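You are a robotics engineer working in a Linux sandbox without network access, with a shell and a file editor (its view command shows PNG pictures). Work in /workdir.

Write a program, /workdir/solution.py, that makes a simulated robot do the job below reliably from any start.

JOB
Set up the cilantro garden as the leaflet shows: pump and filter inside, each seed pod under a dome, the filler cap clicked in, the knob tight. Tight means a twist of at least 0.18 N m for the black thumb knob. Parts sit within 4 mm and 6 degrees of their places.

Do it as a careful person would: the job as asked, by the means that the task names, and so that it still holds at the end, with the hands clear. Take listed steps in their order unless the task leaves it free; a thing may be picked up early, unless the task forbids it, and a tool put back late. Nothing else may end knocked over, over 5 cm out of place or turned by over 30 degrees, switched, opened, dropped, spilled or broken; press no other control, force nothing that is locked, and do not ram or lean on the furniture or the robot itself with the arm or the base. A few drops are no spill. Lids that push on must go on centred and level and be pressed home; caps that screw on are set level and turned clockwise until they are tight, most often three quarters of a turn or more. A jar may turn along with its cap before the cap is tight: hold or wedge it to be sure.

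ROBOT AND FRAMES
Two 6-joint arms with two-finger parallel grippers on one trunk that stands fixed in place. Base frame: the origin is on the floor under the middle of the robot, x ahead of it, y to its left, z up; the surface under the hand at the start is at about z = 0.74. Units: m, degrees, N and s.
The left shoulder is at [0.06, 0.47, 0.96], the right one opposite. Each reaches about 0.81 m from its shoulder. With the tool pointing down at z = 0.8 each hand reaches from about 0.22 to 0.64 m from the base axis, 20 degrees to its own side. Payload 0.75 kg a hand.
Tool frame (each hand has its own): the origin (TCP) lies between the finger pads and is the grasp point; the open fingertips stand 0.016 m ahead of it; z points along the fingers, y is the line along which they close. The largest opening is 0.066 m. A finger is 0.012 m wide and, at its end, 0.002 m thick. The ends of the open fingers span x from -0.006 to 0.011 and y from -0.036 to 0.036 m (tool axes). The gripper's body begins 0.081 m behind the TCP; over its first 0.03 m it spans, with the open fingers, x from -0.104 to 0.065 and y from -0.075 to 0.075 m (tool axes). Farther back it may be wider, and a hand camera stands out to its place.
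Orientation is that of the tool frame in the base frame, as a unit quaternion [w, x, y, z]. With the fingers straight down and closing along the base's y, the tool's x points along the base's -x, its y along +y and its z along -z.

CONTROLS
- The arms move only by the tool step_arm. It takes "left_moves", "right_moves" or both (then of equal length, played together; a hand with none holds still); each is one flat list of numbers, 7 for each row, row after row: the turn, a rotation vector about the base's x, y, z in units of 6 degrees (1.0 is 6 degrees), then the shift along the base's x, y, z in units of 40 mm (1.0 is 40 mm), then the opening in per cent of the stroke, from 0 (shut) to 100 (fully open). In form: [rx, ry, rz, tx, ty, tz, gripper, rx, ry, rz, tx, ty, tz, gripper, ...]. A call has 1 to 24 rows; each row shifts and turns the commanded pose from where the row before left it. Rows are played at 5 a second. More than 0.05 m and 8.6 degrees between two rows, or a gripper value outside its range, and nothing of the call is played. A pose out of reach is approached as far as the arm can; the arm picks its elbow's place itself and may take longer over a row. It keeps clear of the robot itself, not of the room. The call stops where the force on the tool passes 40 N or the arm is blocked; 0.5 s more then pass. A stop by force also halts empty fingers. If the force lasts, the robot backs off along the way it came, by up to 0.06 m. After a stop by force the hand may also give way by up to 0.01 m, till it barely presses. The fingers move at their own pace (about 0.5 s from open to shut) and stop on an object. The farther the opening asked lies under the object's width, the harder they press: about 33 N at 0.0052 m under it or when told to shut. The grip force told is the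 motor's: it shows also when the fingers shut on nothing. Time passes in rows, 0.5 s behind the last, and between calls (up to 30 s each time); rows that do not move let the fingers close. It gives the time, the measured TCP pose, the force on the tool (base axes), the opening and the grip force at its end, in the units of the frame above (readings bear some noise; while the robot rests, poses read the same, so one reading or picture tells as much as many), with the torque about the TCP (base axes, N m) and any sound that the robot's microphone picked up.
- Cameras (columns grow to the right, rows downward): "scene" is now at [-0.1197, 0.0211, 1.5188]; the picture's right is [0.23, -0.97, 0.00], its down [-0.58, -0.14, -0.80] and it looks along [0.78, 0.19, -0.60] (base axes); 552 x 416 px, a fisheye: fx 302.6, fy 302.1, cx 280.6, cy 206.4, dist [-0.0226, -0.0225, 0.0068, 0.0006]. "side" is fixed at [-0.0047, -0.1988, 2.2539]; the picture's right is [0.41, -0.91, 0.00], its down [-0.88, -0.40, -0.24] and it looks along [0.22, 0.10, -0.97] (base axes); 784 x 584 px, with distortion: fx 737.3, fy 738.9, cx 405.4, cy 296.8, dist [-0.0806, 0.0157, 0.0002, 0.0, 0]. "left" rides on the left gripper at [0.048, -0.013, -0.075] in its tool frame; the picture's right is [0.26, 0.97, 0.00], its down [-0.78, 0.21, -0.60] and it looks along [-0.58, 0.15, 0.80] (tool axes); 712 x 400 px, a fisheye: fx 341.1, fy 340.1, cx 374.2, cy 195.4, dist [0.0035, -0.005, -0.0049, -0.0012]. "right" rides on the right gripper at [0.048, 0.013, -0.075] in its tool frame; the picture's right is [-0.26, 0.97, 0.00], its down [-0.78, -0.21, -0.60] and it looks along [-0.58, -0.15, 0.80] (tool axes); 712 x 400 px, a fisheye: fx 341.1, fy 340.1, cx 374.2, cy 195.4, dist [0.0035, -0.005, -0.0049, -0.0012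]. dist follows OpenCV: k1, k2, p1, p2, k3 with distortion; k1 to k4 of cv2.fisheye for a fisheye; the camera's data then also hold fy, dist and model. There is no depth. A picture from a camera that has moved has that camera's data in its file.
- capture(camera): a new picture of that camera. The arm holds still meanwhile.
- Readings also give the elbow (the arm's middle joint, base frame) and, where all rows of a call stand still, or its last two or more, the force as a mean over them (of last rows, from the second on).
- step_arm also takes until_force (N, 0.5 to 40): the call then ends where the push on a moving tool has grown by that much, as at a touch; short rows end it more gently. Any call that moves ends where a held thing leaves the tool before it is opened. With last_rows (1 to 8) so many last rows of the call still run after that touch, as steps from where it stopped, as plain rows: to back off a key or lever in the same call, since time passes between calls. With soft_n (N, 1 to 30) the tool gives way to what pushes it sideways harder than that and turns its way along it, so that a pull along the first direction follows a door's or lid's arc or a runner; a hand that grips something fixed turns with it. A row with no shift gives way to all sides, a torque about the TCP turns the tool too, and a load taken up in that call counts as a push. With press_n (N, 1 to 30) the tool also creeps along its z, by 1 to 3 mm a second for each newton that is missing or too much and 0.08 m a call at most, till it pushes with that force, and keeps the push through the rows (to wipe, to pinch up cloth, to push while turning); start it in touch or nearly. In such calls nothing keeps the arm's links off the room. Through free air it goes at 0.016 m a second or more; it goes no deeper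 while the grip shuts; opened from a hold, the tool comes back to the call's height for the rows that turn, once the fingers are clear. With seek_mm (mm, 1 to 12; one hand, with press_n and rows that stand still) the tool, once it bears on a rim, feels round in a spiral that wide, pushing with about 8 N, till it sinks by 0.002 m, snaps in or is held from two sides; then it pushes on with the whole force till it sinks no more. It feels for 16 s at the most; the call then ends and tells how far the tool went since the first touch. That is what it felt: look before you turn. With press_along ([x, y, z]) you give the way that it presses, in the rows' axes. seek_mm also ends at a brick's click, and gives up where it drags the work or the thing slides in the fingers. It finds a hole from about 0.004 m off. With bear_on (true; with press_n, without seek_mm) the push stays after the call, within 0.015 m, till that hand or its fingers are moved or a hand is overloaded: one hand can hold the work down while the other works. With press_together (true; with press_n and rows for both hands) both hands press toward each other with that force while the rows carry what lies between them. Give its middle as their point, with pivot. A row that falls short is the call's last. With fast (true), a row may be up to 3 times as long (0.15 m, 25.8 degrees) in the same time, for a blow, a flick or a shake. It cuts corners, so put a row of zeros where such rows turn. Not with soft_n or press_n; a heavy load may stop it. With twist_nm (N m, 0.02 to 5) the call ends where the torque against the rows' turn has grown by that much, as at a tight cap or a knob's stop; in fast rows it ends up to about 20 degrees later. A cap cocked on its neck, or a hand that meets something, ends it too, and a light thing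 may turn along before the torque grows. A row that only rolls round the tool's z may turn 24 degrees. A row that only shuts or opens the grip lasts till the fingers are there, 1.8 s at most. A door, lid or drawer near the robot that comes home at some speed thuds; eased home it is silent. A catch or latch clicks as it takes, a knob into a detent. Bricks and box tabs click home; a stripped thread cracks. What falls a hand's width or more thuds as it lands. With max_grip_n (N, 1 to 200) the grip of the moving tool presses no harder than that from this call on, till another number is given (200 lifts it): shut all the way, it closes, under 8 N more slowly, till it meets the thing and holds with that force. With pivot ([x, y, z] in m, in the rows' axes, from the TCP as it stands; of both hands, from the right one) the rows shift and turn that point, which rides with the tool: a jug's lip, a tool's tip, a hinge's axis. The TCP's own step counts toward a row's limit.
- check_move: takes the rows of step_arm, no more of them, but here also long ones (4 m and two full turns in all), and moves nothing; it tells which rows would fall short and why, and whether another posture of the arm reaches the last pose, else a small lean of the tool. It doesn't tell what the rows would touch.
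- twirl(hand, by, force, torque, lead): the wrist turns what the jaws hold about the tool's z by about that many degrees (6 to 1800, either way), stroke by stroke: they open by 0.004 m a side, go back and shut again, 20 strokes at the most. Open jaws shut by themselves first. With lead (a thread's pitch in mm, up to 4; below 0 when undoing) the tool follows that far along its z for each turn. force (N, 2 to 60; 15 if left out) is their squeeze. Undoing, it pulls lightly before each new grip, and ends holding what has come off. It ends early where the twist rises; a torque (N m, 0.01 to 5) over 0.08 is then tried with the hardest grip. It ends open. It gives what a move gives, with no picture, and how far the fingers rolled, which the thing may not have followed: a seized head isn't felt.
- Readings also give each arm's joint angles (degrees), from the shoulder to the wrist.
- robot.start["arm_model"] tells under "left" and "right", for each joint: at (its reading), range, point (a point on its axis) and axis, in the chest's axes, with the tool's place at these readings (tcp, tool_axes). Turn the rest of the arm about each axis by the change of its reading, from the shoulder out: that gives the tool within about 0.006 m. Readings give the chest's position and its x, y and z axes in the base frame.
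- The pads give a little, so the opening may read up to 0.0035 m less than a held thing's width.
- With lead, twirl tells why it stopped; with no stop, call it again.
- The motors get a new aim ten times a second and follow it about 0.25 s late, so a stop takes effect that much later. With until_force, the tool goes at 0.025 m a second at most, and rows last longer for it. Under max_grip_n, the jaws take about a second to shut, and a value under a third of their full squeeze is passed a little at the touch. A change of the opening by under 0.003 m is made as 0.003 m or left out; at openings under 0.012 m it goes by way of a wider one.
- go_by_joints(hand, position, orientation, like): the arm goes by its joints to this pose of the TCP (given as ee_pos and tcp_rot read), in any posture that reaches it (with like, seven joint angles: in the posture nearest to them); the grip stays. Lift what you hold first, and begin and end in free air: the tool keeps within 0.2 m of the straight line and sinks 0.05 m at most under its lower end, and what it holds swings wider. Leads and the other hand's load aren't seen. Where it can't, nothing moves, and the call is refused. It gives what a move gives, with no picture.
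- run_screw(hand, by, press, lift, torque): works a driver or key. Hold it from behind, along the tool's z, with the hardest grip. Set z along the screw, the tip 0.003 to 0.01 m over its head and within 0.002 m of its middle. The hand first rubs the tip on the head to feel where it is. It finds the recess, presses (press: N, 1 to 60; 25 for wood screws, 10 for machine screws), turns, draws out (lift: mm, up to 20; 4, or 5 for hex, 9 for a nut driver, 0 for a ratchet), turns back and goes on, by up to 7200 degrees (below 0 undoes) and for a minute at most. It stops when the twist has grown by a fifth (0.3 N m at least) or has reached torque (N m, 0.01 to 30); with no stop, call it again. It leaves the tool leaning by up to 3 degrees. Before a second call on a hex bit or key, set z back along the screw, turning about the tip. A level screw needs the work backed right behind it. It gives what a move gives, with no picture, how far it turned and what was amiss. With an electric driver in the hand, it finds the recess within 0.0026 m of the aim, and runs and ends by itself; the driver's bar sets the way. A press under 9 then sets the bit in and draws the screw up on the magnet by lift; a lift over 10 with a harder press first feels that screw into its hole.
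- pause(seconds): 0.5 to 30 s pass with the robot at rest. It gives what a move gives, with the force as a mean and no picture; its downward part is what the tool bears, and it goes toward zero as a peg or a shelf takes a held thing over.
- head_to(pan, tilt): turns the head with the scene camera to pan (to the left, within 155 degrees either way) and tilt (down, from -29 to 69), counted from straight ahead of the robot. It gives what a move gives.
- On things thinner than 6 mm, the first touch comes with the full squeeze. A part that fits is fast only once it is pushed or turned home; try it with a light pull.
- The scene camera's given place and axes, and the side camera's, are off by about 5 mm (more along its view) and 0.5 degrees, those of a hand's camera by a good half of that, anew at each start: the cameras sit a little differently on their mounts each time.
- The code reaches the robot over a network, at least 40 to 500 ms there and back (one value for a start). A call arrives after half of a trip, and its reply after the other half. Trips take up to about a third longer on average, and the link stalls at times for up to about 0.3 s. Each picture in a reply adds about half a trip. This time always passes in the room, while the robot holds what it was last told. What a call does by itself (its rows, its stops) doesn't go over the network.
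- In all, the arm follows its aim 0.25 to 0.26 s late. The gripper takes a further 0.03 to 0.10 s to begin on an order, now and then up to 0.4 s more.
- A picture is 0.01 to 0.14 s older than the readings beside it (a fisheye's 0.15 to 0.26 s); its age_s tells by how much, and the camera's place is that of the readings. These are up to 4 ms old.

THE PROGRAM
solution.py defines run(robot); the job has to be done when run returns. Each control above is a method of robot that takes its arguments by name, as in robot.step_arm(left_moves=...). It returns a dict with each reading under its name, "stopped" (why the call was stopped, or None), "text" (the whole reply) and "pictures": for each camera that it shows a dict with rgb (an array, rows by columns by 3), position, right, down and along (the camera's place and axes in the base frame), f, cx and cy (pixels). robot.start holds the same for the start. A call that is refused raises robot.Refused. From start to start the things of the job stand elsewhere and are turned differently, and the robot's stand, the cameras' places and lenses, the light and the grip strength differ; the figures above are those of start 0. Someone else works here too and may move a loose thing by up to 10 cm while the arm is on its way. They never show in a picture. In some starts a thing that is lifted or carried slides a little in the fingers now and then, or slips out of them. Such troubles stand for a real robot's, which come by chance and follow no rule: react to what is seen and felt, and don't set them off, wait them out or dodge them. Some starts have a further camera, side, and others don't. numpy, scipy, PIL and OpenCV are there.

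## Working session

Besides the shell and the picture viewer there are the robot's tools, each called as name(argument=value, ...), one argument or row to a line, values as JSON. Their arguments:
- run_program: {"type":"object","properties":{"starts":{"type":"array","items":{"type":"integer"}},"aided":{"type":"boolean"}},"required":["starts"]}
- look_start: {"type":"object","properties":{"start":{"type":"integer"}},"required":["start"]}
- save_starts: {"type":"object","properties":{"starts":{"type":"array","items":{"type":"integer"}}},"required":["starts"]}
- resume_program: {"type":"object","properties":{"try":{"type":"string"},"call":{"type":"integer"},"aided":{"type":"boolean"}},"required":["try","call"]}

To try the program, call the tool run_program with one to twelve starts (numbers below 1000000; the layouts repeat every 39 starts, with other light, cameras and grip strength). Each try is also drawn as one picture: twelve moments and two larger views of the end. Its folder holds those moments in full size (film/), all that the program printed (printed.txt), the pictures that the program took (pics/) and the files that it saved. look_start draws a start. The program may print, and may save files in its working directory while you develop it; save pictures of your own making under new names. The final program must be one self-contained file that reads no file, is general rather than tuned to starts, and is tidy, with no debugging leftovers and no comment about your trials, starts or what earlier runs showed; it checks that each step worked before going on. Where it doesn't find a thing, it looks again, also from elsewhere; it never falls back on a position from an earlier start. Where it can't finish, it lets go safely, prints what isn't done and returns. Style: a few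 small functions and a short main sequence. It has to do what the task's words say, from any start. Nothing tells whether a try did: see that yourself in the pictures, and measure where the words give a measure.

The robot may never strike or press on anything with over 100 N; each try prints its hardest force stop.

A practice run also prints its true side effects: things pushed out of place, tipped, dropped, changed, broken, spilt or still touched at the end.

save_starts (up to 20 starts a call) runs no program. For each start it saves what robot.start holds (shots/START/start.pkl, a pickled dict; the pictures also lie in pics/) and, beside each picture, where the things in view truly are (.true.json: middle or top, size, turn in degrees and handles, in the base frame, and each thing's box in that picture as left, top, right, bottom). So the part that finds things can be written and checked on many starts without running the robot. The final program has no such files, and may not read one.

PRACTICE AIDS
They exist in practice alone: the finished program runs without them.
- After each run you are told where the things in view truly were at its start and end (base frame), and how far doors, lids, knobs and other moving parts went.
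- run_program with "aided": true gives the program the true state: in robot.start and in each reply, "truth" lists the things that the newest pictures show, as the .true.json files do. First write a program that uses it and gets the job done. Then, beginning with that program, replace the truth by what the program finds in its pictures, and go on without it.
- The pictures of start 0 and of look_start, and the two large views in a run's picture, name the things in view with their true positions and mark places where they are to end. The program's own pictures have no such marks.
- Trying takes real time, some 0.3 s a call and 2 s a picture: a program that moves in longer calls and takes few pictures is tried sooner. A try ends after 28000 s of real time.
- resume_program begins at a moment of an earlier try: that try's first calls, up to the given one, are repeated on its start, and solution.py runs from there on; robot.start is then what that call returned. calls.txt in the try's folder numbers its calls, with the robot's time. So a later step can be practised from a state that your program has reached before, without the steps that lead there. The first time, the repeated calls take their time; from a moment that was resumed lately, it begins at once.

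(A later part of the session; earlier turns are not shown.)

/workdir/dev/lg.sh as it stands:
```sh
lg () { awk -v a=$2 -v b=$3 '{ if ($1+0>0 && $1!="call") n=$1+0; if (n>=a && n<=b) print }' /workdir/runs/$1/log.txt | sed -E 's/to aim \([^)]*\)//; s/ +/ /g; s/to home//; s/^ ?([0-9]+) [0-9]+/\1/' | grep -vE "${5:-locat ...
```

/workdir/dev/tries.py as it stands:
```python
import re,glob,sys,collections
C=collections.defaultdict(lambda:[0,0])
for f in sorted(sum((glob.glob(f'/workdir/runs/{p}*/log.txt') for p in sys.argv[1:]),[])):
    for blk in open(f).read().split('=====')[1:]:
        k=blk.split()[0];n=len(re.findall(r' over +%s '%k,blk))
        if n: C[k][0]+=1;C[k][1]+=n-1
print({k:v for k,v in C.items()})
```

run_program(
  starts=[23,24,25,26,61,94,125,117,119,123,126,127],
  aided=true,
)

```text
start 23: the program ran to its end; ended at 335 s after 76 calls; force stops 0; side effects: herb deck is still touched; picture: runs/039_start23/film.png
truly, at the start (base frame, m): garden tank middle [0.428, -0.166, 0.78], turned -90.0 degrees; water pump middle [0.341, 0.271, 0.762], turned -114.0 degrees; blue filter middle [0.222, 0.255, 0.759], turned -108.0 degrees; green deck middle [0.229, -0.114, 0.755], turned -88.0 degrees; net basket middle [0.606, -0.189, 0.762], turned -135.0 degrees; cilantro seed pod middle [0.538, -0.226, 0.764], turned -139.0 degrees; clear dome middle [0.319, -0.591, 0.759], turned -143.0 degrees; net basket middle [0.464, -0.422, 0.762], turned -84.0 degrees; cilantro seed pod middle [0.289, -0.298, 0.764], turned -108.0 degrees; clear dome middle [0.527, -0.539, 0.759], turned 153.0 degrees; net basket middle [0.388, -0.447, 0.762], turned -145.0 degrees; cilantro seed pod middle [0.3, -0.41, 0.764], turned 10.0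 degrees; clear dome middle [0.57, -0.297, 0.759], turned -152.0 degrees; net basket middle [0.435, -0.534, 0.762], turned -174.0 degrees; cilantro seed pod middle [0.512, -0.65, 0.764], turned 137.0 degrees; clear dome middle [0.271, -0.504, 0.759], turned -47.0 degrees
truly, at the end (base frame, m): garden tank middle [0.428, -0.166, 0.78], turned -90.0 degrees; water pump middle [0.341, 0.271, 0.762], turned -114.0 degrees; blue filter middle [0.222, 0.255, 0.759], turned -108.0 degrees; green deck middle [0.113, 0.0, 0.848], turned -90.0 degrees; net basket middle [0.606, -0.189, 0.762], turned -135.0 degrees; cilantro seed pod middle [0.538, -0.226, 0.764], turned -139.0 degrees; clear dome middle [0.319, -0.591, 0.759], turned -143.0 degrees; net basket middle [0.464, -0.422, 0.762], turned -84.0 degrees; cilantro seed pod middle [0.289, -0.298, 0.764], turned -108.0 degrees; clear dome middle [0.527, -0.539, 0.759], turned 153.0 degrees; net basket middle [0.388, -0.447, 0.762], turned -145.0 degrees; cilantro seed pod middle [0.3, -0.41, 0.764], turned 10.0 degrees; clear dome middle [0.57, -0.297, 0.759], turned -152.0 degrees; net basket middle [0.435, -0.534, 0.762], turned -174.0 degrees; cilantro seed pod middle [0.512, -0.65, 0.764], turned 137.0 degrees; clear dome middle [0.271, -0.504, 0.759], turned -47.0 degrees

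start 24: the program ran to its end; ended at 1811 s after 804 calls; force stops 0; side effects: none; picture: runs/039_start24/film.png
truly, at the start (base frame, m): garden tank middle [0.509, 0.109, 0.78], turned -93.0 degrees; water pump middle [0.273, 0.35, 0.762], turned -137.0 degrees; blue filter middle [0.266, 0.412, 0.759], turned 44.0 degrees; green deck middle [0.323, 0.042, 0.755], turned 75.0 degrees; net basket middle [0.465, -0.274, 0.762], turned 37.0 degrees; cilantro seed pod middle [0.548, -0.154, 0.764], turned -93.0 degrees; clear dome middle [0.254, -0.312, 0.759], turned 129.0 degrees; net basket middle [0.466, -0.112, 0.762], turned 30.0 degrees; cilantro seed pod middle [0.671, 0.144, 0.764], turned -33.0 degrees; clear dome middle [0.263, -0.227, 0.759], turned -147.0 degrees; net basket middle [0.458, -0.188, 0.762], turned -81.0 degrees; cilantro seed pod middle [0.676, -0.051, 0.764], turned 163.0 degrees; clear dome middle [0.381, -0.458, 0.759], turned 35.0 degrees; net basket middle [0.57, -0.349, 0.762], turned 139.0 degrees; cilantro seed pod middle [0.393, -0.338, 0.764], turned 52.0 degrees; clear dome middle [0.389, -0.238, 0.759], turned 9.0 degrees
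truly, at the end (base frame, m): garden tank middle [0.306, 0.038, 0.78], turned -89.0 degrees; water pump middle [0.291, 0.051, 0.774], turned -89.0 degrees; blue filter middle [0.291, 0.014, 0.771], turned -89.0 degrees; green deck middle [0.306, 0.038, 0.821], turned -89.0 degrees; net basket middle [0.314, 0.098, 0.802], turned 177.0 degrees; cilantro seed pod middle [0.315, 0.154, 0.808], turned -90.0 degrees; clear dome middle [0.315, 0.098, 0.833], turned 69.0 degrees; net basket middle [0.314, 0.155, 0.802], turned 16.0 degrees; cilantro seed pod middle [0.317, -0.022, 0.808], turned -47.0 degrees; clear dome middle [0.317, -0.021, 0.833], turned -131.0 degrees; net basket middle [0.316, -0.022, 0.802], turned -48.0 degrees; cilantro seed pod middle [0.314, 0.098, 0.808], turned -140.0 degrees; clear dome middle [0.314, 0.155, 0.833], turned -175.0 degrees; net basket middle [0.316, -0.078, 0.802], turned -178.0 degrees; cilantro seed pod middle [0.317, -0.078, 0.808], turned 83.0 degrees; clear dome middle [0.317, -0.078, 0.833], turned 39.0 degrees

start 25: the program ran to its end; ended at 1344 s after 719 calls; force stops 0; side effects: none; picture: runs/039_start25/film.png
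truly, at the start (base frame, m): garden tank middle [0.603, -0.047, 0.78], turned 175.0 degrees; water pump middle [0.322, 0.178, 0.762], turned 111.0 degrees; blue filter middle [0.461, 0.069, 0.759], turned 70.0 degrees; green deck middle [0.294, -0.068, 0.755], turned -93.0 degrees; net basket middle [0.537, -0.289, 0.762], turned 81.0 degrees; cilantro seed pod middle [0.553, -0.23, 0.764], turned -32.0 degrees; clear dome middle [0.313, -0.56, 0.759], turned 82.0 degrees; net basket middle [0.443, -0.307, 0.762], turned 156.0 degrees; cilantro seed pod middle [0.563, -0.598, 0.764], turned -146.0 degrees; clear dome middle [0.586, -0.412, 0.759], turned -8.0 degrees; net basket middle [0.608, -0.51, 0.762], turned -53.0 degrees; cilantro seed pod middle [0.24, -0.401, 0.764], turned 71.0 degrees; clear dome middle [0.488, -0.468, 0.759], turned 162.0 degrees; net basket middle [0.656, -0.173, 0.762], turned -172.0 degrees; cilantro seed pod middle [0.319, -0.27, 0.764], turned -137.0 degrees; clear dome middle [0.388, -0.498, 0.759], turned 177.0 degrees
truly, at the end (base frame, m): garden tank middle [0.323, 0.034, 0.78], turned 93.0 degrees; water pump middle [0.338, 0.023, 0.774], turned 93.0 degrees; blue filter middle [0.337, 0.059, 0.771], turned 92.0 degrees; green deck middle [0.322, 0.035, 0.821], turned 93.0 degrees; net basket middle [0.309, 0.15, 0.802], turned 153.0 degrees; cilantro seed pod middle [0.312, 0.094, 0.808], turned 40.0 degrees; clear dome middle [0.311, 0.093, 0.833], turned -53.0 degrees; net basket middle [0.319, -0.082, 0.802], turned -173.0 degrees; cilantro seed pod middle [0.32, -0.082, 0.808], turned -73.0 degrees; clear dome middle [0.309, 0.15, 0.833], turned 10.0 degrees; net basket middle [0.311, 0.094, 0.802], turned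 37.0 degrees; cilantro seed pod middle [0.318, -0.025, 0.808], turned 92.0 degrees; clear dome middle [0.318, -0.082, 0.833], turned -148.0 degrees; net basket middle [0.318, -0.025, 0.802], turned -80.0 degrees; cilantro seed pod middle [0.309, 0.15, 0.808], turned 118.0 degrees; clear dome middle [0.318, -0.024, 0.833], turned -103.0 degrees

start 26: the program ran to its end; ended at 528 s after 272 calls; force stops 0; side effects: herb deck is still touched; picture: runs/039_start26/film.png
truly, at the start (base frame, m): garden tank middle [0.455, -0.017, 0.78], turned -97.0 degrees; water pump middle [0.234, 0.263, 0.762], turned -105.0 degrees; blue filter middle [0.621, -0.008, 0.759], turned 0.0 degrees; green deck middle [0.28, -0.013, 0.755], turned -89.0 degrees; net basket middle [0.376, -0.431, 0.762], turned 118.0 degrees; cilantro seed pod middle [0.365, -0.272, 0.764], turned 151.0 degrees; clear dome middle [0.255, -0.311, 0.759], turned 88.0 degrees; net basket middle [0.501, -0.435, 0.762], turned 152.0 degrees; cilantro seed pod middle [0.606, -0.267, 0.764], turned 79.0 degrees; clear dome middle [0.503, -0.234, 0.759], turned -164.0 degrees; net basket middle [0.59, -0.09, 0.762], turned 7.0 degrees; cilantro seed pod middle [0.316, -0.203, 0.764], turned -96.0 degrees; clear dome middle [0.449, -0.333, 0.759], turned 19.0 degrees; net basket middle [0.618, -0.174, 0.762], turned 37.0 degrees; cilantro seed pod middle [0.346, -0.351, 0.764], turned 129.0 degrees; clear dome middle [0.557, -0.344, 0.759], turned 155.0 degrees
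truly, at the end (base frame, m): garden tank middle [0.303, 0.033, 0.78], turned -94.0 degrees; water pump middle [0.289, 0.046, 0.774], turned -96.0 degrees; blue filter middle [0.62, 0.003, 0.759], turned -164.0 degrees; green deck middle [0.105, -0.002, 0.848], turned -90.0 degrees; net basket middle [0.376, -0.431, 0.762], turned 118.0 degrees; cilantro seed pod middle [0.365, -0.272, 0.764], turned 151.0 degrees; clear dome middle [0.255, -0.311, 0.759], turned 88.0 degrees; net basket middle [0.501, -0.435, 0.762], turned 152.0 degrees; cilantro seed pod middle [0.606, -0.267, 0.764], turned 79.0 degrees; clear dome middle [0.503, -0.234, 0.759], turned -164.0 degrees; net basket middle [0.59, -0.09, 0.762], turned 7.0 degrees; cilantro seed pod middle [0.316, -0.203, 0.764], turned -96.0 degrees; clear dome middle [0.449, -0.333, 0.759], turned 19.0 degrees; net basket middle [0.618, -0.174, 0.762], turned 37.0 degrees; cilantro seed pod middle [0.346, -0.351, 0.764], turned 129.0 degrees; clear dome middle [0.557, -0.344, 0.759], turned 155.0 degrees

start 61: the program ran to its end; ended at 1340 s after 798 calls; force stops 0; side effects: none; picture: runs/039_start61/film.png
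truly, at the start (base frame, m): garden tank middle [0.406, -0.069, 0.78], turned -89.0 degrees; water pump middle [0.534, 0.155, 0.762], turned 69.0 degrees; blue filter middle [0.41, 0.42, 0.759], turned 85.0 degrees; green deck middle [0.246, -0.011, 0.755], turned -85.0 degrees; net basket middle [0.422, -0.412, 0.762], turned 162.0 degrees; cilantro seed pod middle [0.526, -0.319, 0.764], turned 156.0 degrees; clear dome middle [0.351, -0.307, 0.759], turned -168.0 degrees; net basket middle [0.557, -0.219, 0.762], turned 174.0 degrees; cilantro seed pod middle [0.519, -0.042, 0.764], turned 61.0 degrees; clear dome middle [0.247, -0.274, 0.759], turned -42.0 degrees; net basket middle [0.489, -0.381, 0.762], turned -74.0 degrees; cilantro seed pod middle [0.474, -0.31, 0.764], turned 60.0 degrees; clear dome middle [0.248, -0.451, 0.759], turned -126.0 degrees; net basket middle [0.221, -0.571, 0.762], turned 95.0 degrees; cilantro seed pod middle [0.352, -0.446, 0.764], turned 177.0 degrees; clear dome middle [0.248, -0.361, 0.759], turned 48.0 degrees
truly, at the end (base frame, m): garden tank middle [0.291, 0.037, 0.78], turned -92.0 degrees; water pump middle [0.276, 0.05, 0.774], turned 88.0 degrees; blue filter middle [0.275, 0.013, 0.771], turned -94.0 degrees; green deck middle [0.29, 0.037, 0.821], turned -92.0 degrees; net basket middle [0.295, -0.08, 0.802], turned -139.0 degrees; cilantro seed pod middle [0.294, -0.023, 0.808], turned -172.0 degrees; clear dome middle [0.295, -0.079, 0.833], turned -136.0 degrees; net basket middle [0.295, -0.024, 0.802], turned -167.0 degrees; cilantro seed pod middle [0.301, 0.096, 0.808], turned 70.0 degrees; clear dome middle [0.304, 0.154, 0.833], turned -88.0 degrees; net basket middle [0.304, 0.153, 0.802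], turned 41.0 degrees; cilantro seed pod middle [0.295, -0.079, 0.808], turned 102.0 degrees; clear dome middle [0.301, 0.095, 0.833], turned 161.0 degrees; net basket middle [0.3, 0.095, 0.802], turned -47.0 degrees; cilantro seed pod middle [0.304, 0.153, 0.808], turned 14.0 degrees; clear dome middle [0.294, -0.024, 0.833], turned 76.0 degrees

start 94: the program ran to its end; ended at 1794 s after 909 calls; force stops 0; side effects: none; picture: runs/039_start94/film.png
truly, at the start (base frame, m): garden tank middle [0.542, -0.132, 0.78], turned -88.0 degrees; water pump middle [0.285, 0.221, 0.762], turned 93.0 degrees; blue filter middle [0.351, 0.122, 0.759], turned 32.0 degrees; green deck middle [0.382, -0.112, 0.755], turned -94.0 degrees; net basket middle [0.663, -0.643, 0.762], turned -96.0 degrees; cilantro seed pod middle [0.578, -0.405, 0.764], turned 174.0 degrees; clear dome middle [0.435, -0.354, 0.759], turned 125.0 degrees; net basket middle [0.647, -0.329, 0.762], turned -174.0 degrees; cilantro seed pod middle [0.658, -0.239, 0.764], turned -147.0 degrees; clear dome middle [0.689, -0.136, 0.759], turned 150.0 degrees; net basket middle [0.33, -0.593, 0.762], turned -23.0 degrees; cilantro seed pod middle [0.507, -0.575, 0.764], turned -27.0 degrees; clear dome middle [0.377, -0.514, 0.759], turned -139.0 degrees; net basket middle [0.474, -0.486, 0.762], turned 36.0 degrees; cilantro seed pod middle [0.557, -0.509, 0.764], turned -101.0 degrees; clear dome middle [0.346, -0.385, 0.759], turned -69.0 degrees
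truly, at the end (base frame, m): garden tank middle [0.315, 0.041, 0.78], turned -90.0 degrees; water pump middle [0.3, 0.053, 0.774], turned 90.0 degrees; blue filter middle [0.3, 0.017, 0.771], turned 90.0 degrees; green deck middle [0.315, 0.041, 0.821], turned -90.0 degrees; net basket middle [0.323, 0.101, 0.802], turned 8.0 degrees; cilantro seed pod middle [0.324, -0.075, 0.808], turned -159.0 degrees; clear dome middle [0.323, -0.074, 0.833], turned 151.0 degrees; net basket middle [0.322, -0.02, 0.802], turned -135.0 degrees; cilantro seed pod middle [0.324, 0.101, 0.808], turned -120.0 degrees; clear dome middle [0.324, 0.101, 0.833], turned -180.0 degrees; net basket middle [0.322, 0.156, 0.802], turned 161.0 degrees; cilantro seed pod middle [0.323, 0.156, 0.808], turned 117.0 degrees; clear dome middle [0.321, -0.02, 0.833], turned -76.0 degrees; net basket middle [0.323, -0.075, 0.802], turned 87.0 degrees; cilantro seed pod middle [0.322, -0.02, 0.808], turned -42.0 degrees; clear dome middle [0.322, 0.155, 0.833], turned -83.0 degrees

start 125: the program ran to its end; ended at 1448 s after 715 calls; force stops 0; side effects: none; picture: runs/039_start125/film.png
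truly, at the start (base frame, m): garden tank middle [0.45, 0.036, 0.78], turned -92.0 degrees; water pump middle [0.324, 0.259, 0.762], turned -94.0 degrees; blue filter middle [0.524, 0.471, 0.759], turned -43.0 degrees; green deck middle [0.3, 0.023, 0.755], turned -88.0 degrees; net basket middle [0.554, -0.217, 0.762], turned 62.0 degrees; cilantro seed pod middle [0.624, 0.131, 0.764], turned 65.0 degrees; clear dome middle [0.455, -0.228, 0.759], turned -26.0 degrees; net basket middle [0.581, 0.024, 0.762], turned -76.0 degrees; cilantro seed pod middle [0.511, -0.346, 0.764], turned -161.0 degrees; clear dome middle [0.356, -0.252, 0.759], turned -73.0 degrees; net basket middle [0.575, -0.321, 0.762], turned 167.0 degrees; cilantro seed pod middle [0.551, -0.395, 0.764], turned -12.0 degrees; clear dome middle [0.63, -0.135, 0.759], turned 38.0 degrees; net basket middle [0.538, -0.452, 0.762], turned 15.0 degrees; cilantro seed pod middle [0.345, -0.329, 0.764], turned -112.0 degrees; clear dome middle [0.277, -0.304, 0.759], turned 145.0 degrees
truly, at the end (base frame, m): garden tank middle [0.31, 0.034, 0.78], turned -91.0 degrees; water pump middle [0.295, 0.045, 0.774], turned -91.0 degrees; blue filter middle [0.295, 0.01, 0.771], turned 89.0 degrees; green deck middle [0.31, 0.034, 0.821], turned -91.0 degrees; net basket middle [0.317, -0.027, 0.802], turned 78.0 degrees; cilantro seed pod middle [0.316, -0.027, 0.808], turned 38.0 degrees; clear dome middle [0.315, -0.083, 0.833], turned 3.0 degrees; net basket middle [0.318, 0.094, 0.802], turned -123.0 degrees; cilantro seed pod middle [0.318, 0.094, 0.808], turned -94.0 degrees; clear dome middle [0.318, 0.15, 0.833], turned -104.0 degrees; net basket middle [0.318, 0.149, 0.802], turned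 -139.0 degrees; cilantro seed pod middle [0.316, -0.083, 0.808], turned 36.0 degrees; clear dome middle [0.318, 0.093, 0.833], turned 67.0 degrees; net basket middle [0.316, -0.082, 0.802], turned 70.0 degrees; cilantro seed pod middle [0.318, 0.149, 0.808], turned 122.0 degrees; clear dome middle [0.316, -0.027, 0.833], turned 170.0 degrees

start 117: the program ran to its end; ended at 1387 s after 709 calls; force stops 0; side effects: none; picture: runs/039_start117/film.png
truly, at the start (base frame, m): garden tank middle [0.57, 0.008, 0.78], turned 179.0 degrees; water pump middle [0.346, 0.507, 0.762], turned 147.0 degrees; blue filter middle [0.366, 0.145, 0.759], turned -172.0 degrees; green deck middle [0.276, 0.041, 0.755], turned -87.0 degrees; net basket middle [0.563, -0.118, 0.762], turned -110.0 degrees; cilantro seed pod middle [0.37, -0.42, 0.764], turned 2.0 degrees; clear dome middle [0.415, -0.107, 0.759], turned 64.0 degrees; net basket middle [0.603, -0.268, 0.762], turned -125.0 degrees; cilantro seed pod middle [0.584, -0.423, 0.764], turned -41.0 degrees; clear dome middle [0.408, -0.254, 0.759], turned -40.0 degrees; net basket middle [0.479, -0.395, 0.762], turned -3.0 degrees; cilantro seed pod middle [0.473, -0.329, 0.764], turned -31.0 degrees; clear dome middle [0.26, -0.254, 0.759], turned 86.0 degrees; net basket middle [0.524, -0.191, 0.762], turned -57.0 degrees; cilantro seed pod middle [0.486, -0.127, 0.764], turned -118.0 degrees; clear dome middle [0.324, -0.158, 0.759], turned -176.0 degrees
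truly, at the end (base frame, m): garden tank middle [0.309, 0.03, 0.78], turned -92.0 degrees; water pump middle [0.294, 0.043, 0.774], turned 88.0 degrees; blue filter middle [0.293, 0.007, 0.771], turned 89.0 degrees; green deck middle [0.309, 0.031, 0.821], turned -92.0 degrees; net basket middle [0.319, 0.09, 0.802], turned -81.0 degrees; cilantro seed pod middle [0.313, -0.086, 0.808], turned 33.0 degrees; clear dome middle [0.314, -0.031, 0.833], turned 49.0 degrees; net basket middle [0.314, -0.03, 0.802], turned -82.0 degrees; cilantro seed pod middle [0.321, 0.148, 0.808], turned 32.0 degrees; clear dome middle [0.312, -0.086, 0.833], turned -8.0 degrees; net basket middle [0.312, -0.086, 0.802], turned 37.0 degrees; cilantro seed pod middle [0.314, -0.03, 0.808], turned 6.0 degrees; clear dome middle [0.321, 0.148, 0.833], turned 39.0 degrees; net basket middle [0.32, 0.147, 0.802], turned 10.0 degrees; cilantro seed pod middle [0.318, 0.09, 0.808], turned -87.0 degrees; clear dome middle [0.318, 0.09, 0.833], turned -112.0 degrees

start 119: the program ran to its end; ended at 2246 s after 1171 calls; force stops 0; side effects: none; picture: runs/039_start119/film.png
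truly, at the start (base frame, m): garden tank middle [0.59, 0.084, 0.78], turned 97.0 degrees; water pump middle [0.406, 0.168, 0.762], turned 151.0 degrees; blue filter middle [0.294, 0.364, 0.759], turned 95.0 degrees; green deck middle [0.301, 0.114, 0.755], turned -88.0 degrees; net basket middle [0.483, -0.367, 0.762], turned -166.0 degrees; cilantro seed pod middle [0.534, -0.442, 0.764], turned -130.0 degrees; clear dome middle [0.627, -0.169, 0.759], turned 68.0 degrees; net basket middle [0.556, -0.364, 0.762], turned 65.0 degrees; cilantro seed pod middle [0.658, -0.245, 0.764], turned 80.0 degrees; clear dome middle [0.524, -0.238, 0.759], turned 145.0 degrees; net basket middle [0.331, -0.108, 0.762], turned -127.0 degrees; cilantro seed pod middle [0.248, -0.126, 0.764], turned -78.0 degrees; clear dome middle [0.337, -0.334, 0.759], turned 48.0 degrees; net basket middle [0.447, -0.135, 0.762], turned 56.0 degrees; cilantro seed pod middle [0.552, -0.164, 0.764], turned 17.0 degrees; clear dome middle [0.408, 0.039, 0.759], turned -8.0 degrees
truly, at the end (base frame, m): garden tank middle [0.311, 0.028, 0.78], turned 96.0 degrees; water pump middle [0.327, 0.017, 0.774], turned 96.0 degrees; blue filter middle [0.323, 0.054, 0.771], turned 96.0 degrees; green deck middle [0.311, 0.028, 0.821], turned 96.0 degrees; net basket middle [0.315, -0.089, 0.802], turned -130.0 degrees; cilantro seed pod middle [0.291, 0.142, 0.808], turned -1.0 degrees; clear dome middle [0.312, -0.033, 0.833], turned 105.0 degrees; net basket middle [0.297, 0.087, 0.802], turned -163.0 degrees; cilantro seed pod middle [0.311, -0.032, 0.808], turned 113.0 degrees; clear dome middle [0.29, 0.144, 0.833], turned 153.0 degrees; net basket middle [0.311, -0.032, 0.802], turned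 -126.0 degrees; cilantro seed pod middle [0.316, -0.089, 0.808], turned -95.0 degrees; clear dome middle [0.315, -0.09, 0.833], turned 86.0 degrees; net basket middle [0.291, 0.143, 0.802], turned 123.0 degrees; cilantro seed pod middle [0.297, 0.086, 0.808], turned 48.0 degrees; clear dome middle [0.297, 0.085, 0.833], turned 149.0 degrees

start 123: the program ran to its end; ended at 3117 s after 1660 calls; force stops 0; side effects: none; picture: runs/039_start123/film.png
truly, at the start (base frame, m): garden tank middle [0.613, 0.088, 0.78], turned 87.0 degrees; water pump middle [0.321, 0.383, 0.762], turned 113.0 degrees; blue filter middle [0.493, 0.187, 0.759], turned -118.0 degrees; green deck middle [0.344, 0.164, 0.755], turned -91.0 degrees; net basket middle [0.586, -0.18, 0.762], turned -86.0 degrees; cilantro seed pod middle [0.294, -0.358, 0.764], turned 51.0 degrees; clear dome middle [0.387, -0.038, 0.759], turned 17.0 degrees; net basket middle [0.62, -0.12, 0.762], turned -176.0 degrees; cilantro seed pod middle [0.345, -0.297, 0.764], turned 44.0 degrees; clear dome middle [0.459, -0.223, 0.759], turned 138.0 degrees; net basket middle [0.477, -0.464, 0.762], turned -174.0 degrees; cilantro seed pod middle [0.548, -0.266, 0.764], turned 85.0 degrees; clear dome middle [0.658, -0.2, 0.759], turned -174.0 degrees; net basket middle [0.541, -0.384, 0.762], turned -30.0 degrees; cilantro seed pod middle [0.36, -0.195, 0.764], turned -148.0 degrees; clear dome middle [0.386, -0.12, 0.759], turned -70.0 degrees
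truly, at the end (base frame, m): garden tank middle [0.318, 0.028, 0.78], turned 91.0 degrees; water pump middle [0.333, 0.016, 0.774], turned 89.0 degrees; blue filter middle [0.332, 0.052, 0.771], turned 90.0 degrees; green deck middle [0.317, 0.029, 0.821], turned 91.0 degrees; net basket middle [0.311, -0.087, 0.802], turned -50.0 degrees; cilantro seed pod middle [0.309, 0.145, 0.808], turned -108.0 degrees; clear dome middle [0.308, 0.087, 0.833], turned -177.0 degrees; net basket middle [0.31, -0.032, 0.802], turned -167.0 degrees; cilantro seed pod middle [0.309, 0.088, 0.808], turned -53.0 degrees; clear dome middle [0.309, 0.145, 0.833], turned 121.0 degrees; net basket middle [0.309, 0.088, 0.802], turned -54.0 degrees; cilantro seed pod middle [0.31, -0.033, 0.808], turned 105.0 degrees; clear dome middle [0.309, -0.033, 0.833], turned -99.0 degrees; net basket middle [0.308, 0.145, 0.802], turned 94.0 degrees; cilantro seed pod middle [0.311, -0.086, 0.808], turned -137.0 degrees; clear dome middle [0.311, -0.086, 0.833], turned -70.0 degrees

start 126: the program ran to its end; ended at 1300 s after 658 calls; force stops 0; side effects: none; picture: runs/039_start126/film.png
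truly, at the start (base frame, m): garden tank middle [0.427, 0.03, 0.78], turned -90.0 degrees; water pump middle [0.633, 0.193, 0.762], turned -51.0 degrees; blue filter middle [0.228, 0.486, 0.759], turned 164.0 degrees; green deck middle [0.249, 0.027, 0.755], turned -95.0 degrees; net basket middle [0.454, -0.238, 0.762], turned -133.0 degrees; cilantro seed pod middle [0.388, -0.378, 0.764], turned -36.0 degrees; clear dome middle [0.569, -0.04, 0.759], turned -158.0 degrees; net basket middle [0.545, -0.423, 0.762], turned -66.0 degrees; cilantro seed pod middle [0.472, -0.161, 0.764], turned -2.0 degrees; clear dome middle [0.265, -0.349, 0.759], turned 147.0 degrees; net basket middle [0.49, -0.345, 0.762], turned -137.0 degrees; cilantro seed pod middle [0.55, -0.131, 0.764], turned 22.0 degrees; clear dome middle [0.373, -0.231, 0.759], turned -66.0 degrees; net basket middle [0.39, -0.505, 0.762], turned 77.0 degrees; cilantro seed pod middle [0.412, -0.154, 0.764], turned -168.0 degrees; clear dome middle [0.291, -0.223, 0.759], turned -68.0 degrees
truly, at the end (base frame, m): garden tank middle [0.309, 0.035, 0.78], turned -87.0 degrees; water pump middle [0.293, 0.047, 0.774], turned -87.0 degrees; blue filter middle [0.295, 0.01, 0.771], turned 92.0 degrees; green deck middle [0.309, 0.035, 0.821], turned -87.0 degrees; net basket middle [0.321, -0.024, 0.802], turned -107.0 degrees; cilantro seed pod middle [0.323, -0.08, 0.808], turned 9.0 degrees; clear dome middle [0.317, 0.095, 0.833], turned -122.0 degrees; net basket middle [0.324, -0.08, 0.802], turned -19.0 degrees; cilantro seed pod middle [0.312, 0.15, 0.808], turned -70.0 degrees; clear dome middle [0.322, -0.024, 0.833], turned 177.0 degrees; net basket middle [0.311, 0.15, 0.802], turned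 -12.0 degrees; cilantro seed pod middle [0.315, 0.095, 0.808], turned 50.0 degrees; clear dome middle [0.325, -0.081, 0.833], turned -44.0 degrees; net basket middle [0.315, 0.095, 0.802], turned -102.0 degrees; clear dome middle [0.311, 0.15, 0.833], turned -102.0 degrees; level stick middle [0.27, 0.122, 0.802], turned 126.0 degrees

start 127: the program ran to its end; ended at 1218 s after 697 calls; force stops 0; side effects: none; picture: runs/039_start127/film.png
truly, at the start (base frame, m): garden tank middle [0.535, 0.086, 0.78], turned -8.0 degrees; water pump middle [0.588, 0.311, 0.762], turned -64.0 degrees; blue filter middle [0.394, 0.536, 0.759], turned 116.0 degrees; green deck middle [0.288, 0.034, 0.755], turned -89.0 degrees; net basket middle [0.596, -0.187, 0.762], turned 116.0 degrees; cilantro seed pod middle [0.522, -0.114, 0.764], turned -66.0 degrees; clear dome middle [0.335, -0.161, 0.759], turned -115.0 degrees; net basket middle [0.256, -0.176, 0.762], turned -175.0 degrees; cilantro seed pod middle [0.517, -0.045, 0.764], turned -128.0 degrees; clear dome middle [0.633, -0.085, 0.759], turned -96.0 degrees; net basket middle [0.604, -0.361, 0.762], turned -123.0 degrees; cilantro seed pod middle [0.53, -0.199, 0.764], turned -121.0 degrees; clear dome middle [0.278, -0.434, 0.759], turned -176.0 degrees; net basket middle [0.416, -0.105, 0.762], turned -170.0 degrees; cilantro seed pod middle [0.571, -0.448, 0.764], turned 153.0 degrees; clear dome middle [0.381, -0.297, 0.759], turned -112.0 degrees
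truly, at the end (base frame, m): garden tank middle [0.306, 0.029, 0.78], turned 90.0 degrees; water pump middle [0.321, 0.017, 0.774], turned -90.0 degrees; blue filter middle [0.321, 0.053, 0.771], turned 90.0 degrees; green deck middle [0.306, 0.029, 0.821], turned 90.0 degrees; net basket middle [0.297, -0.031, 0.802], turned 133.0 degrees; cilantro seed pod middle [0.298, 0.088, 0.808], turned -56.0 degrees; clear dome middle [0.296, -0.087, 0.833], turned -94.0 degrees; net basket middle [0.298, 0.146, 0.802], turned 134.0 degrees; cilantro seed pod middle [0.297, -0.032, 0.808], turned -128.0 degrees; clear dome middle [0.297, -0.032, 0.833], turned -20.0 degrees; net basket middle [0.297, 0.089, 0.802], turned -82.0 degrees; cilantro seed pod middle [0.297, -0.087, 0.808], turned -105.0 degrees; clear dome middle [0.296, 0.089, 0.833], turned 54.0 degrees; net basket middle [0.297, -0.087, 0.802], turned -168.0 degrees; cilantro seed pod middle [0.298, 0.146, 0.808], turned -105.0 degrees; clear dome middle [0.299, 0.147, 0.833], turned -128.0 degrees
```

```bash
cd /workdir/dev; for d in ../runs/039_start*; do echo "== ${d##*/}"; grep -E 'Trouble|Stopped|Not done|set up|Traceback|not clear' $d/log.txt | uniq -c | cut -c1-120; done; . ~/.env; python tries.py 039
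```

```text
== 039_start117
      1 The garden is set up.
== 039_start119
      1 Trouble: the basket is not where it was
      1 Trouble: the knob is not where it was
      6 Trouble: a knob is missing
      1 1169  2233 error   Traceback (most recent call last):
      1     raise Trouble(f"a {kind.name} is missing")
      1 <run_path>.Trouble: a knob is missing
      1 Stopped: a knob is missing
      1 Not done: knob, tightening the knob
== 039_start123
      1 Trouble: the fingers missed the basket
      1 Trouble: the deck is not where it was
      1 Trouble: the knob slipped out of the fingers
      5 Trouble: the knob did not go in
      1 Trouble: the knob is not where it was
      2 Trouble: a knob is missing
      1 Trouble: the knob is not where it was
      1 Trouble: the knob is out of reach
      2 Trouble: a knob is missing
      1 1658  3101 error   Traceback (most recent call last):
      1     raise Trouble(f"a {kind.name} is missing")
      1 <run_path>.Trouble: a knob is missing
      1 Stopped: a knob is missing
      1 Not done: knob, tightening the knob
== 039_start125
      1 Trouble: the pod is not where it was
      1 The garden is set up.
== 039_start126
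      1 The garden is set up.
== 039_start127
      1 Trouble: the deck is not where it was
      1 The garden is set up.
== 039_start23
      7 Trouble: there is no way to pull the tank near
      1   75   155 error   Traceback (most recent call last):
      1     raise Trouble("there is no way to pull the tank near")
      1 <run_path>.Trouble: there is no way to pull the tank near
      1 Stopped: there is no way to pull the tank near
      1 Not done: pump, filter, deck, basket, basket, basket, basket, pod, pod, pod, pod, dome, dome, dome, dome, gauge,
== 039_start24
      7 Trouble: the knob is not where it was
      1  802  1804 error   Traceback (most recent call last):
      1     raise Trouble(f"the {thing.kind.name} is not where it was", thing)
      1 <run_path>.Trouble: the knob is not where it was
      1 Stopped: the knob is not where it was
      1 Not done: knob, tightening the knob
== 039_start25
      1 The garden is set up.
== 039_start26
      7 Trouble: the filter had to be drawn nearer
      1  270   524 error   Traceback (most recent call last):
      1     raise Trouble(f"the {thing.kind.name} had to be drawn nearer", thing)
      1 <run_path>.Trouble: the filter had to be drawn nearer
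      1 Stopped: the filter had to be drawn nearer
      1 Not done: filter, deck, basket, basket, basket, basket, pod, pod, pod, pod, dome, dome, dome, dome, gauge, cap, 
== 039_start61
      1 Trouble: the post did not go in
      1 Trouble: the lamp had to be drawn nearer
      1 The garden is set up.
== 039_start94
      1 Trouble: the deck did not go in
      1 Trouble: the dome is not where it was
      1 Trouble: the lamp had to be drawn nearer
      1 The garden is set up.
{'pump': [11, 1], 'filter': [10, 2], 'deck': [11, 6], 'basket': [40, 0], 'pod': [40, 0], 'dome': [40, 2], 'gauge': [10, 0], 'cap': [10, 1], 'post': [11, 6], 'lamp': [10, 4], 'knob': [15, 29]}
```

```bash
cd /workdir/dev; . lg.sh; for s in 24 119 123; do echo "=== $s"; grep -m1 -A1 surveyed ../runs/039_start$s/log.txt | grep -oE '(knob|block|lamp|cap|gauge)<[^>]*>' | tr '\n' ' '; echo; n=$(grep -m1 '===== knob' ../runs/039_start$s/log.txt | awk '{print $1}'); lg 039_start$s $n $((n+60)) 130 | head -32; done
```

```text
=== 24
lamp<714 409 740 y9 l0> gauge<617 225 740 y0 l0> cap<374 286 740 y-0 l0> knob<275 261 740 y0 l0> block<344 453 740 y91 l0> 
639 locate lamp share 0.62 [-4.5 -0.1 -0.2 | 0.3 -4.1 -0.1]
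639 locate post share 0.78 [-0.2 -0.0 0.0 | 0.2 -1.5 0.2]
639 seat lamp (-0.4 -0.3 -0.2 | 2.6 0.0 -0.3) 2.0
639 step ===== knob cpu 165
639 plan knob <274 261 740 y-0 l0> cost 2.4 ('left', '<275 261 760 y-135 l180>', 0.03)
643 locate knob share 0.78 [0.4 0.0 -0.3 | -0.0 -0.0 -0.0]
648 grip knob left gap 28.9 grip 21.0 [-1.9 1.1 -0.3 | 0.3 0.6 -0.1]
652 hold knob share 0.68 [-0.0 1.2 0.3 | 0.5 -0.0 -0.0]
652 peek [0.035 0. 0. ] -1.13
655 hold knob share 0.63 [-0.0 0.2 -0.2 | 0.5 -0.0 -0.0]
655 locate post share 0.65 [1.7 2.4 -0.6 | 0.8 -2.2 -0.5]
660 over knob  (-0.6 0.7 18.8 | 0.3 -0.1 0.0) gap 27.7 F [-2.9 5.7 -1.3] 
661 in knob  (1.0 -1.1 6.6 | -0.9 0.1 -0.0) gap 27.7 F [ 1.36 -2.35 2.05] 
664 turn 296 <353 39 978 y-25 l178> gap 27.7 tz 0.06 [-1.9 1.3 -1.3]
 call 666 step_arm ['heard: thud'] {'heard': 'thud'}
 call 672 step_arm ['stopped in row 4 (left hand): the held thing left the tool; the commanded pose is now the measured one'] {}
672 turn 321 <354 37 971 y-115 l176> gap 0.0 tz -0.04 [ 1.3 -2.3 0.5]
675 step ===== tighten cpu 170
680 locate knob share 0.29 [-8.2 -6.9 -0.2 | -0.0 -0.0 0.0]
Trouble: the knob is not where it was
691 locate knob share 0.29 [-7.2 -7.5 -2.4 | 0.1 -1.2 0.0]
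691 locate knob share 0.40 [-6.3 3.7 -1.6 | -0.1 -0.1 -0.0]
691 locate knob share 0.43 [-6.0 5.0 0.0 | -0.2 -0.0 0.0]
691 found knob <508 265 740 y0 l0> 0.38
=== 119
lamp<667 419 740 y98 l0> gauge<377 318 740 y0 l0> cap<473 64 740 y0 l0> knob<432 253 740 y0 l0> block<349 449 740 y-1 l0> 
705 locate lamp share 0.63 [2.8 0.7 -0.8 | -0.4 3.2 -0.2]
705 locate post share 0.63 [1.3 0.2 -0.4 | 0.1 0.2 -0.8]
705 seat lamp (0.6 -1.2 -0.4 | 3.1 0.2 0.6) 2.9
705 step ===== knob cpu 208
705 plan knob <414 336 740 y14 l0> cost 2.1 ('left', '<415 336 760 y-166 l180>', 0.03)
708 locate knob share 0.86 [0.0 -0.2 -0.2 | 0.0 -0.0 -0.0]
713 grip knob left gap 28.8 grip 25.7 [0.4 -0.2 0.5 | 0.1 -0.4 -0.2]
717 hold knob share 0.63 [0.9 -0.3 0.5 | -0.2 -0.6 0.0]
717 peek [0. 0.04 0. ] -1.10
720 hold knob share 0.77 [0.2 -0.0 -0.0 | -0.2 -0.5 0.0]
720 locate post share 0.76 [-2.5 1.3 0.1 | 0.2 2.0 0.2]
725 over knob  (0.0 -0.4 19.7 | -0.1 -0.1 -0.1) gap 28.8 F [ 3.4 -5. 1. ] 
726 in knob  (0.0 -0.4 4.1 | -0.6 -0.8 0.0) gap 28.8 F [ 0.3 -1.04 13.61] 
729 turn 189 <267 25 970 y-34 l179> gap 28.8 tz 0.09 [ 0.5 -0.4 -1.4]
736 turn 484 <267 26 971 y-34 l179> gap 27.4 tz 0.07 [0. 0.8 0.1]
745 turn 778 <266 24 968 y-35 l178> gap 28.8 tz 0.04 [-0.3 1.2 1. ]
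754 turn 1071 <267 26 970 y-34 l179> gap 27.4 tz 0.05 [-2.6 4.2 -0.4]
764 turn 1365 <267 24 967 y-34 l178> gap 29.0 tz 0.06 [-1.3 1.9 0.2]
=== 123
lamp<637 471 740 y-71 l0> gauge<715 210 740 y0 l0> cap<346 542 740 y-0 l0> knob<443 545 740 y-0 l0> block<393 450 740 y0 l0> 
687 locate lamp share 0.82 [5.5 -0.7 0.1 | -0.7 2.2 0.8]
687 locate post share 0.65 [-0.3 1.1 -0.2 | 0.6 2.1 -0.0]
687 seat lamp (-0.3 -0.3 0.5 | 0.2 1.2 0.8) 0.6
687 step ===== knob cpu 193
687 plan knob <443 545 740 y-0 l0> cost 2.1 ('left', '<444 545 760 y180 l180>', 0.03)
691 locate knob share 0.89 [0.4 0.2 0.3 | 0.0 -0.0 0.0]
695 grip knob left gap 28.6 grip 27.7 [0.9 -1.2 0.3 | -0.2 0.1 0.5]
 call 697 step_arm ['heard: thud', 'stopped in row 10 (left hand): the held thing left the tool; the commanded pose is now the mea
Trouble: the knob slipped out of the fingers
709 found knob <448 221 740 y-0 l0> 0.47
719 found knob <445 220 740 y0 l0> 0.67
719 map 22 things
719 step ===== knob cpu 211
719 plan knob <445 220 740 y-0 l0> cost 2.1 ('left', '<446 220 760 y180 l180>', 0.03)
722 locate knob share 0.92 [0.2 0.4 -0.8 | -0.0 -0.0 0.0]
726 grip knob left gap 28.2 grip 27.3 [-0.8 -1.1 -1.4 | -0.3 0.3 -0.1]
730 hold knob share 0.74 [0.1 -0.1 -0.8 | 0.6 0.1 0.0]
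730 peek [0. 0.04 0. ] -1.10
733 hold knob share 0.69 [-0.0 -0.1 -0.2 | 0.3 0.0 -0.0]
733 locate post share 0.79 [3.1 0.9 -0.4 | 0.2 -0.0 0.0]
737 over knob  (0.6 -0.5 18.0 | -0.4 0.1 0.3) gap 28.2 F [ 1. -2.7 0.1] 
738 in knob  (-1.6 0.9 10.0 | 0.5 -1.3 -0.2) gap 28.2 F [ 1.24 -3.79 6.52] 
741 hold knob share 0.83 [0.0 -0.0 -0.1 | -0.1 0.1 0.0]
741 peek [0. 0.04 0. ] -1.10
744 hold knob share 0.61 [-0.1 -0.1 0.0 | 0.1 0.0 -0.0]
744 locate post share 0.76 [4.1 0.2 -0.5 | -0.5 -0.3 0.1]
```

```bash
cd /workdir/dev; . lg.sh; lg 039_start24 691 720 120 | head -20; echo; lg 039_start119 764 860 130 | head -40; echo; lg 039_start123 738 1000 120 'locate (deck|tank)|route|hold|peek|over' | head -40
```

```text
691 locate knob share 0.29 [-7.2 -7.5 -2.4 | 0.1 -1.2 0.0]
691 locate knob share 0.40 [-6.3 3.7 -1.6 | -0.1 -0.1 -0.0]
691 locate knob share 0.43 [-6.0 5.0 0.0 | -0.2 -0.0 0.0]
691 found knob <508 265 740 y0 l0> 0.38
702 found knob <508 259 740 y0 l0> 0.18
702 map 22 things
702 step ===== knob cpu 185
702 plan knob <506 263 740 y0 l0> cost 2.2 ('left', '<506 263 760 y-180 l180>', 0.03)
705 locate knob share 0.29 [-2.2 -0.6 -0.0 | 0.0 -0.0 0.0]
Trouble: the knob is not where it was
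717 locate knob share 0.56 [-0.9 -1.3 0.1 | -0.2 0.9 -0.0]
717 locate knob share 0.26 [1.1 0.6 0.0 | -0.1 0.1 -0.0]
717 locate knob share 0.67 [-2.2 -1.5 0.3 | -0.2 -0.2 0.0]
717 map 22 things
717 step ===== knob cpu 193
717 plan knob <504 261 740 y-0 l0> cost 2.2 ('left', '<505 261 760 y180 l180>', 0.03)
720 locate knob share 0.27 [1.2 1.1 0.1 | -0.0 0.0 0.0]
Trouble: the knob is not where it was

764 turn 1365 <267 24 967 y-34 l178> gap 29.0 tz 0.06 [-1.3 1.9 0.2]
773 turn 1658 <265 24 968 y-34 l178> gap 27.4 tz 0.11 [-0.4 0.2 0.6]
780 turn 1952 <265 25 968 y-34 l178> gap 29.0 tz 0.08 [-0.2 0.7 -0.4]
 call 790 step_arm ['stopped in row 12 (left hand): the torque grew by the amount asked; the commanded pose is now the measured on
790 turn 2187 <266 24 965 y24 l178> gap 27.4 tz -0.06 [ 0.3 -0.3 2.4]
 call 793 step_arm ['heard: thud'] {'heard': 'thud'}
793 step ===== tighten cpu 213
798 locate knob share 0.23 [-3.5 -3.0 -0.1 | -0.0 0.0 -0.0]
Trouble: the knob is not where it was
810 locate knob share 0.36 [-0.6 1.2 -0.0 | -0.0 0.1 -0.0]
810 locate knob share 0.40 [5.2 -2.8 -0.1 | 0.2 0.3 0.0]
810 locate knob share 0.13 [-0.3 0.7 -0.2 | 0.1 -0.0 -0.0]
859 map 21 things
859 step ===== knob cpu 262
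Trouble: a knob is missing

738 in knob  (-1.6 0.9 10.0 | 0.5 -1.3 -0.2) gap 28.2 F [ 1.24 -3.79 6.52] 
744 locate post share 0.76 [4.1 0.2 -0.5 | -0.5 -0.3 0.1]
751 in knob  (3.5 0.3 9.5 | 0.2 -1.6 0.2) gap 28.2 F [-0.26 -1.61 15.47] 
757 locate post share 0.79 [3.6 0.3 -0.8 | -0.1 -0.1 0.2]
764 in knob  (3.9 1.8 10.2 | 1.1 -1.5 -0.4) gap 28.2 F [ 0.15 -0.77 15.35] 
770 locate post share 0.77 [4.0 0.3 -0.6 | 0.0 -0.2 0.3]
775 in knob  (3.1 0.2 9.8 | 0.3 -1.2 0.0) gap 28.2 F [ 0.12 -0.27 15.34] 
781 locate post share 0.77 [3.6 -0.3 -0.6 | -0.1 -0.0 0.2]
786 in knob  (1.8 -0.4 9.8 | 0.7 -1.2 -0.0) gap 28.2 F [-1.18 2.55 16.85] 
792 locate post share 0.77 [4.1 -0.0 -0.6 | 0.0 -0.2 0.3]
799 in knob  (3.4 0.1 9.9 | 0.4 -1.3 -0.1) gap 28.2 F [-0.28 -0.64 16.81] 
Trouble: the knob did not go in
812 map 22 things
812 step ===== knob cpu 231
812 plan knob <444 219 740 y-15 l0> cost 2.1 ('left', '<444 219 760 y165 l180>', 0.03)
815 locate knob share 0.79 [0.1 0.1 -0.9 | -0.0 0.0 0.0]
821 grip knob left gap 28.2 grip 28.0 [2.4 -0.9 0.5 | -0.3 -0.5 -0.2]
828 locate post share 0.64 [1.5 0.4 -0.4 | 0.4 0.3 1.1]
833 in knob  (0.1 -0.9 10.1 | -0.7 -1.4 -0.1) gap 28.2 F [ 1.01 -1.42 6.76] 
839 locate post share 0.60 [-2.3 -0.1 -0.2 | -0.2 1.0 0.4]
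845 in knob  (2.6 -1.6 9.4 | -0.7 -1.5 -0.1) gap 28.2 F [-0.84 0.78 13.78] 
851 locate post share 0.74 [2.1 1.5 -0.2 | 0.4 0.3 1.3]
856 in knob  (2.1 -1.1 9.4 | -0.4 -1.5 0.1) gap 28.2 F [ 0.06 -0.19 16.26] 
862 locate post share 0.59 [1.6 0.7 -0.2 | 0.2 0.5 1.2]
868 in knob  (2.3 -2.2 9.7 | -0.6 -1.2 -0.1) gap 28.2 F [ 0.6 -0.65 15.55] 
874 locate post share 0.67 [2.0 1.2 -0.2 | 0.5 0.3 1.2]
879 in knob  (2.1 -0.9 9.5 | -0.5 -1.3 -0.0) gap 28.2 F [ 0.65 -0.5 12.83] 
885 locate post share 0.69 [2.5 0.8 -0.3 | 0.3 0.3 0.9]
891 in knob  (1.3 -2.1 9.9 | -0.7 -1.3 0.0) gap 28.2 F [ 0.98 -1.23 15.51] 
Trouble: the knob did not go in
905 map 22 things
905 step ===== knob cpu 254
905 plan knob <442 220 740 y-15 l0> cost 2.1 ('left', '<442 220 760 y165 l180>', 0.03)
908 locate knob share 0.80 [0.0 -0.1 -0.8 | 0.0 0.0 0.0]
913 grip knob left gap 28.2 grip 27.6 [0.1 -0.6 -1.3 | -0.2 -0.0 0.1]
920 locate post share 0.82 [3.2 -0.2 -0.4 | -0.0 -0.2 0.1]
926 in knob  (2.2 -1.0 10.4 | 0.1 -1.2 -0.1) gap 28.2 F [-0.9 0.01 15.64] 
932 locate post share 0.75 [3.0 0.4 -0.5 | 0.3 0.1 0.3]
938 in knob  (2.1 -0.6 10.8 | 0.8 -1.4 -0.1) gap 28.2 F [ 0.36 1.19 17.29] 
944 locate post share 0.74 [3.6 -0.2 -0.4 | 0.0 -0.2 0.3]
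```

```bash
cd /workdir/dev; . ~/.env; python sh.py 039_start24 655 680 705 717 039_start119:720 039_start119:798 039_start123:691 039_start123:722 039_start123:730 s=2 c=460x340 k=3 raw=1
```

```text
(no output)
```

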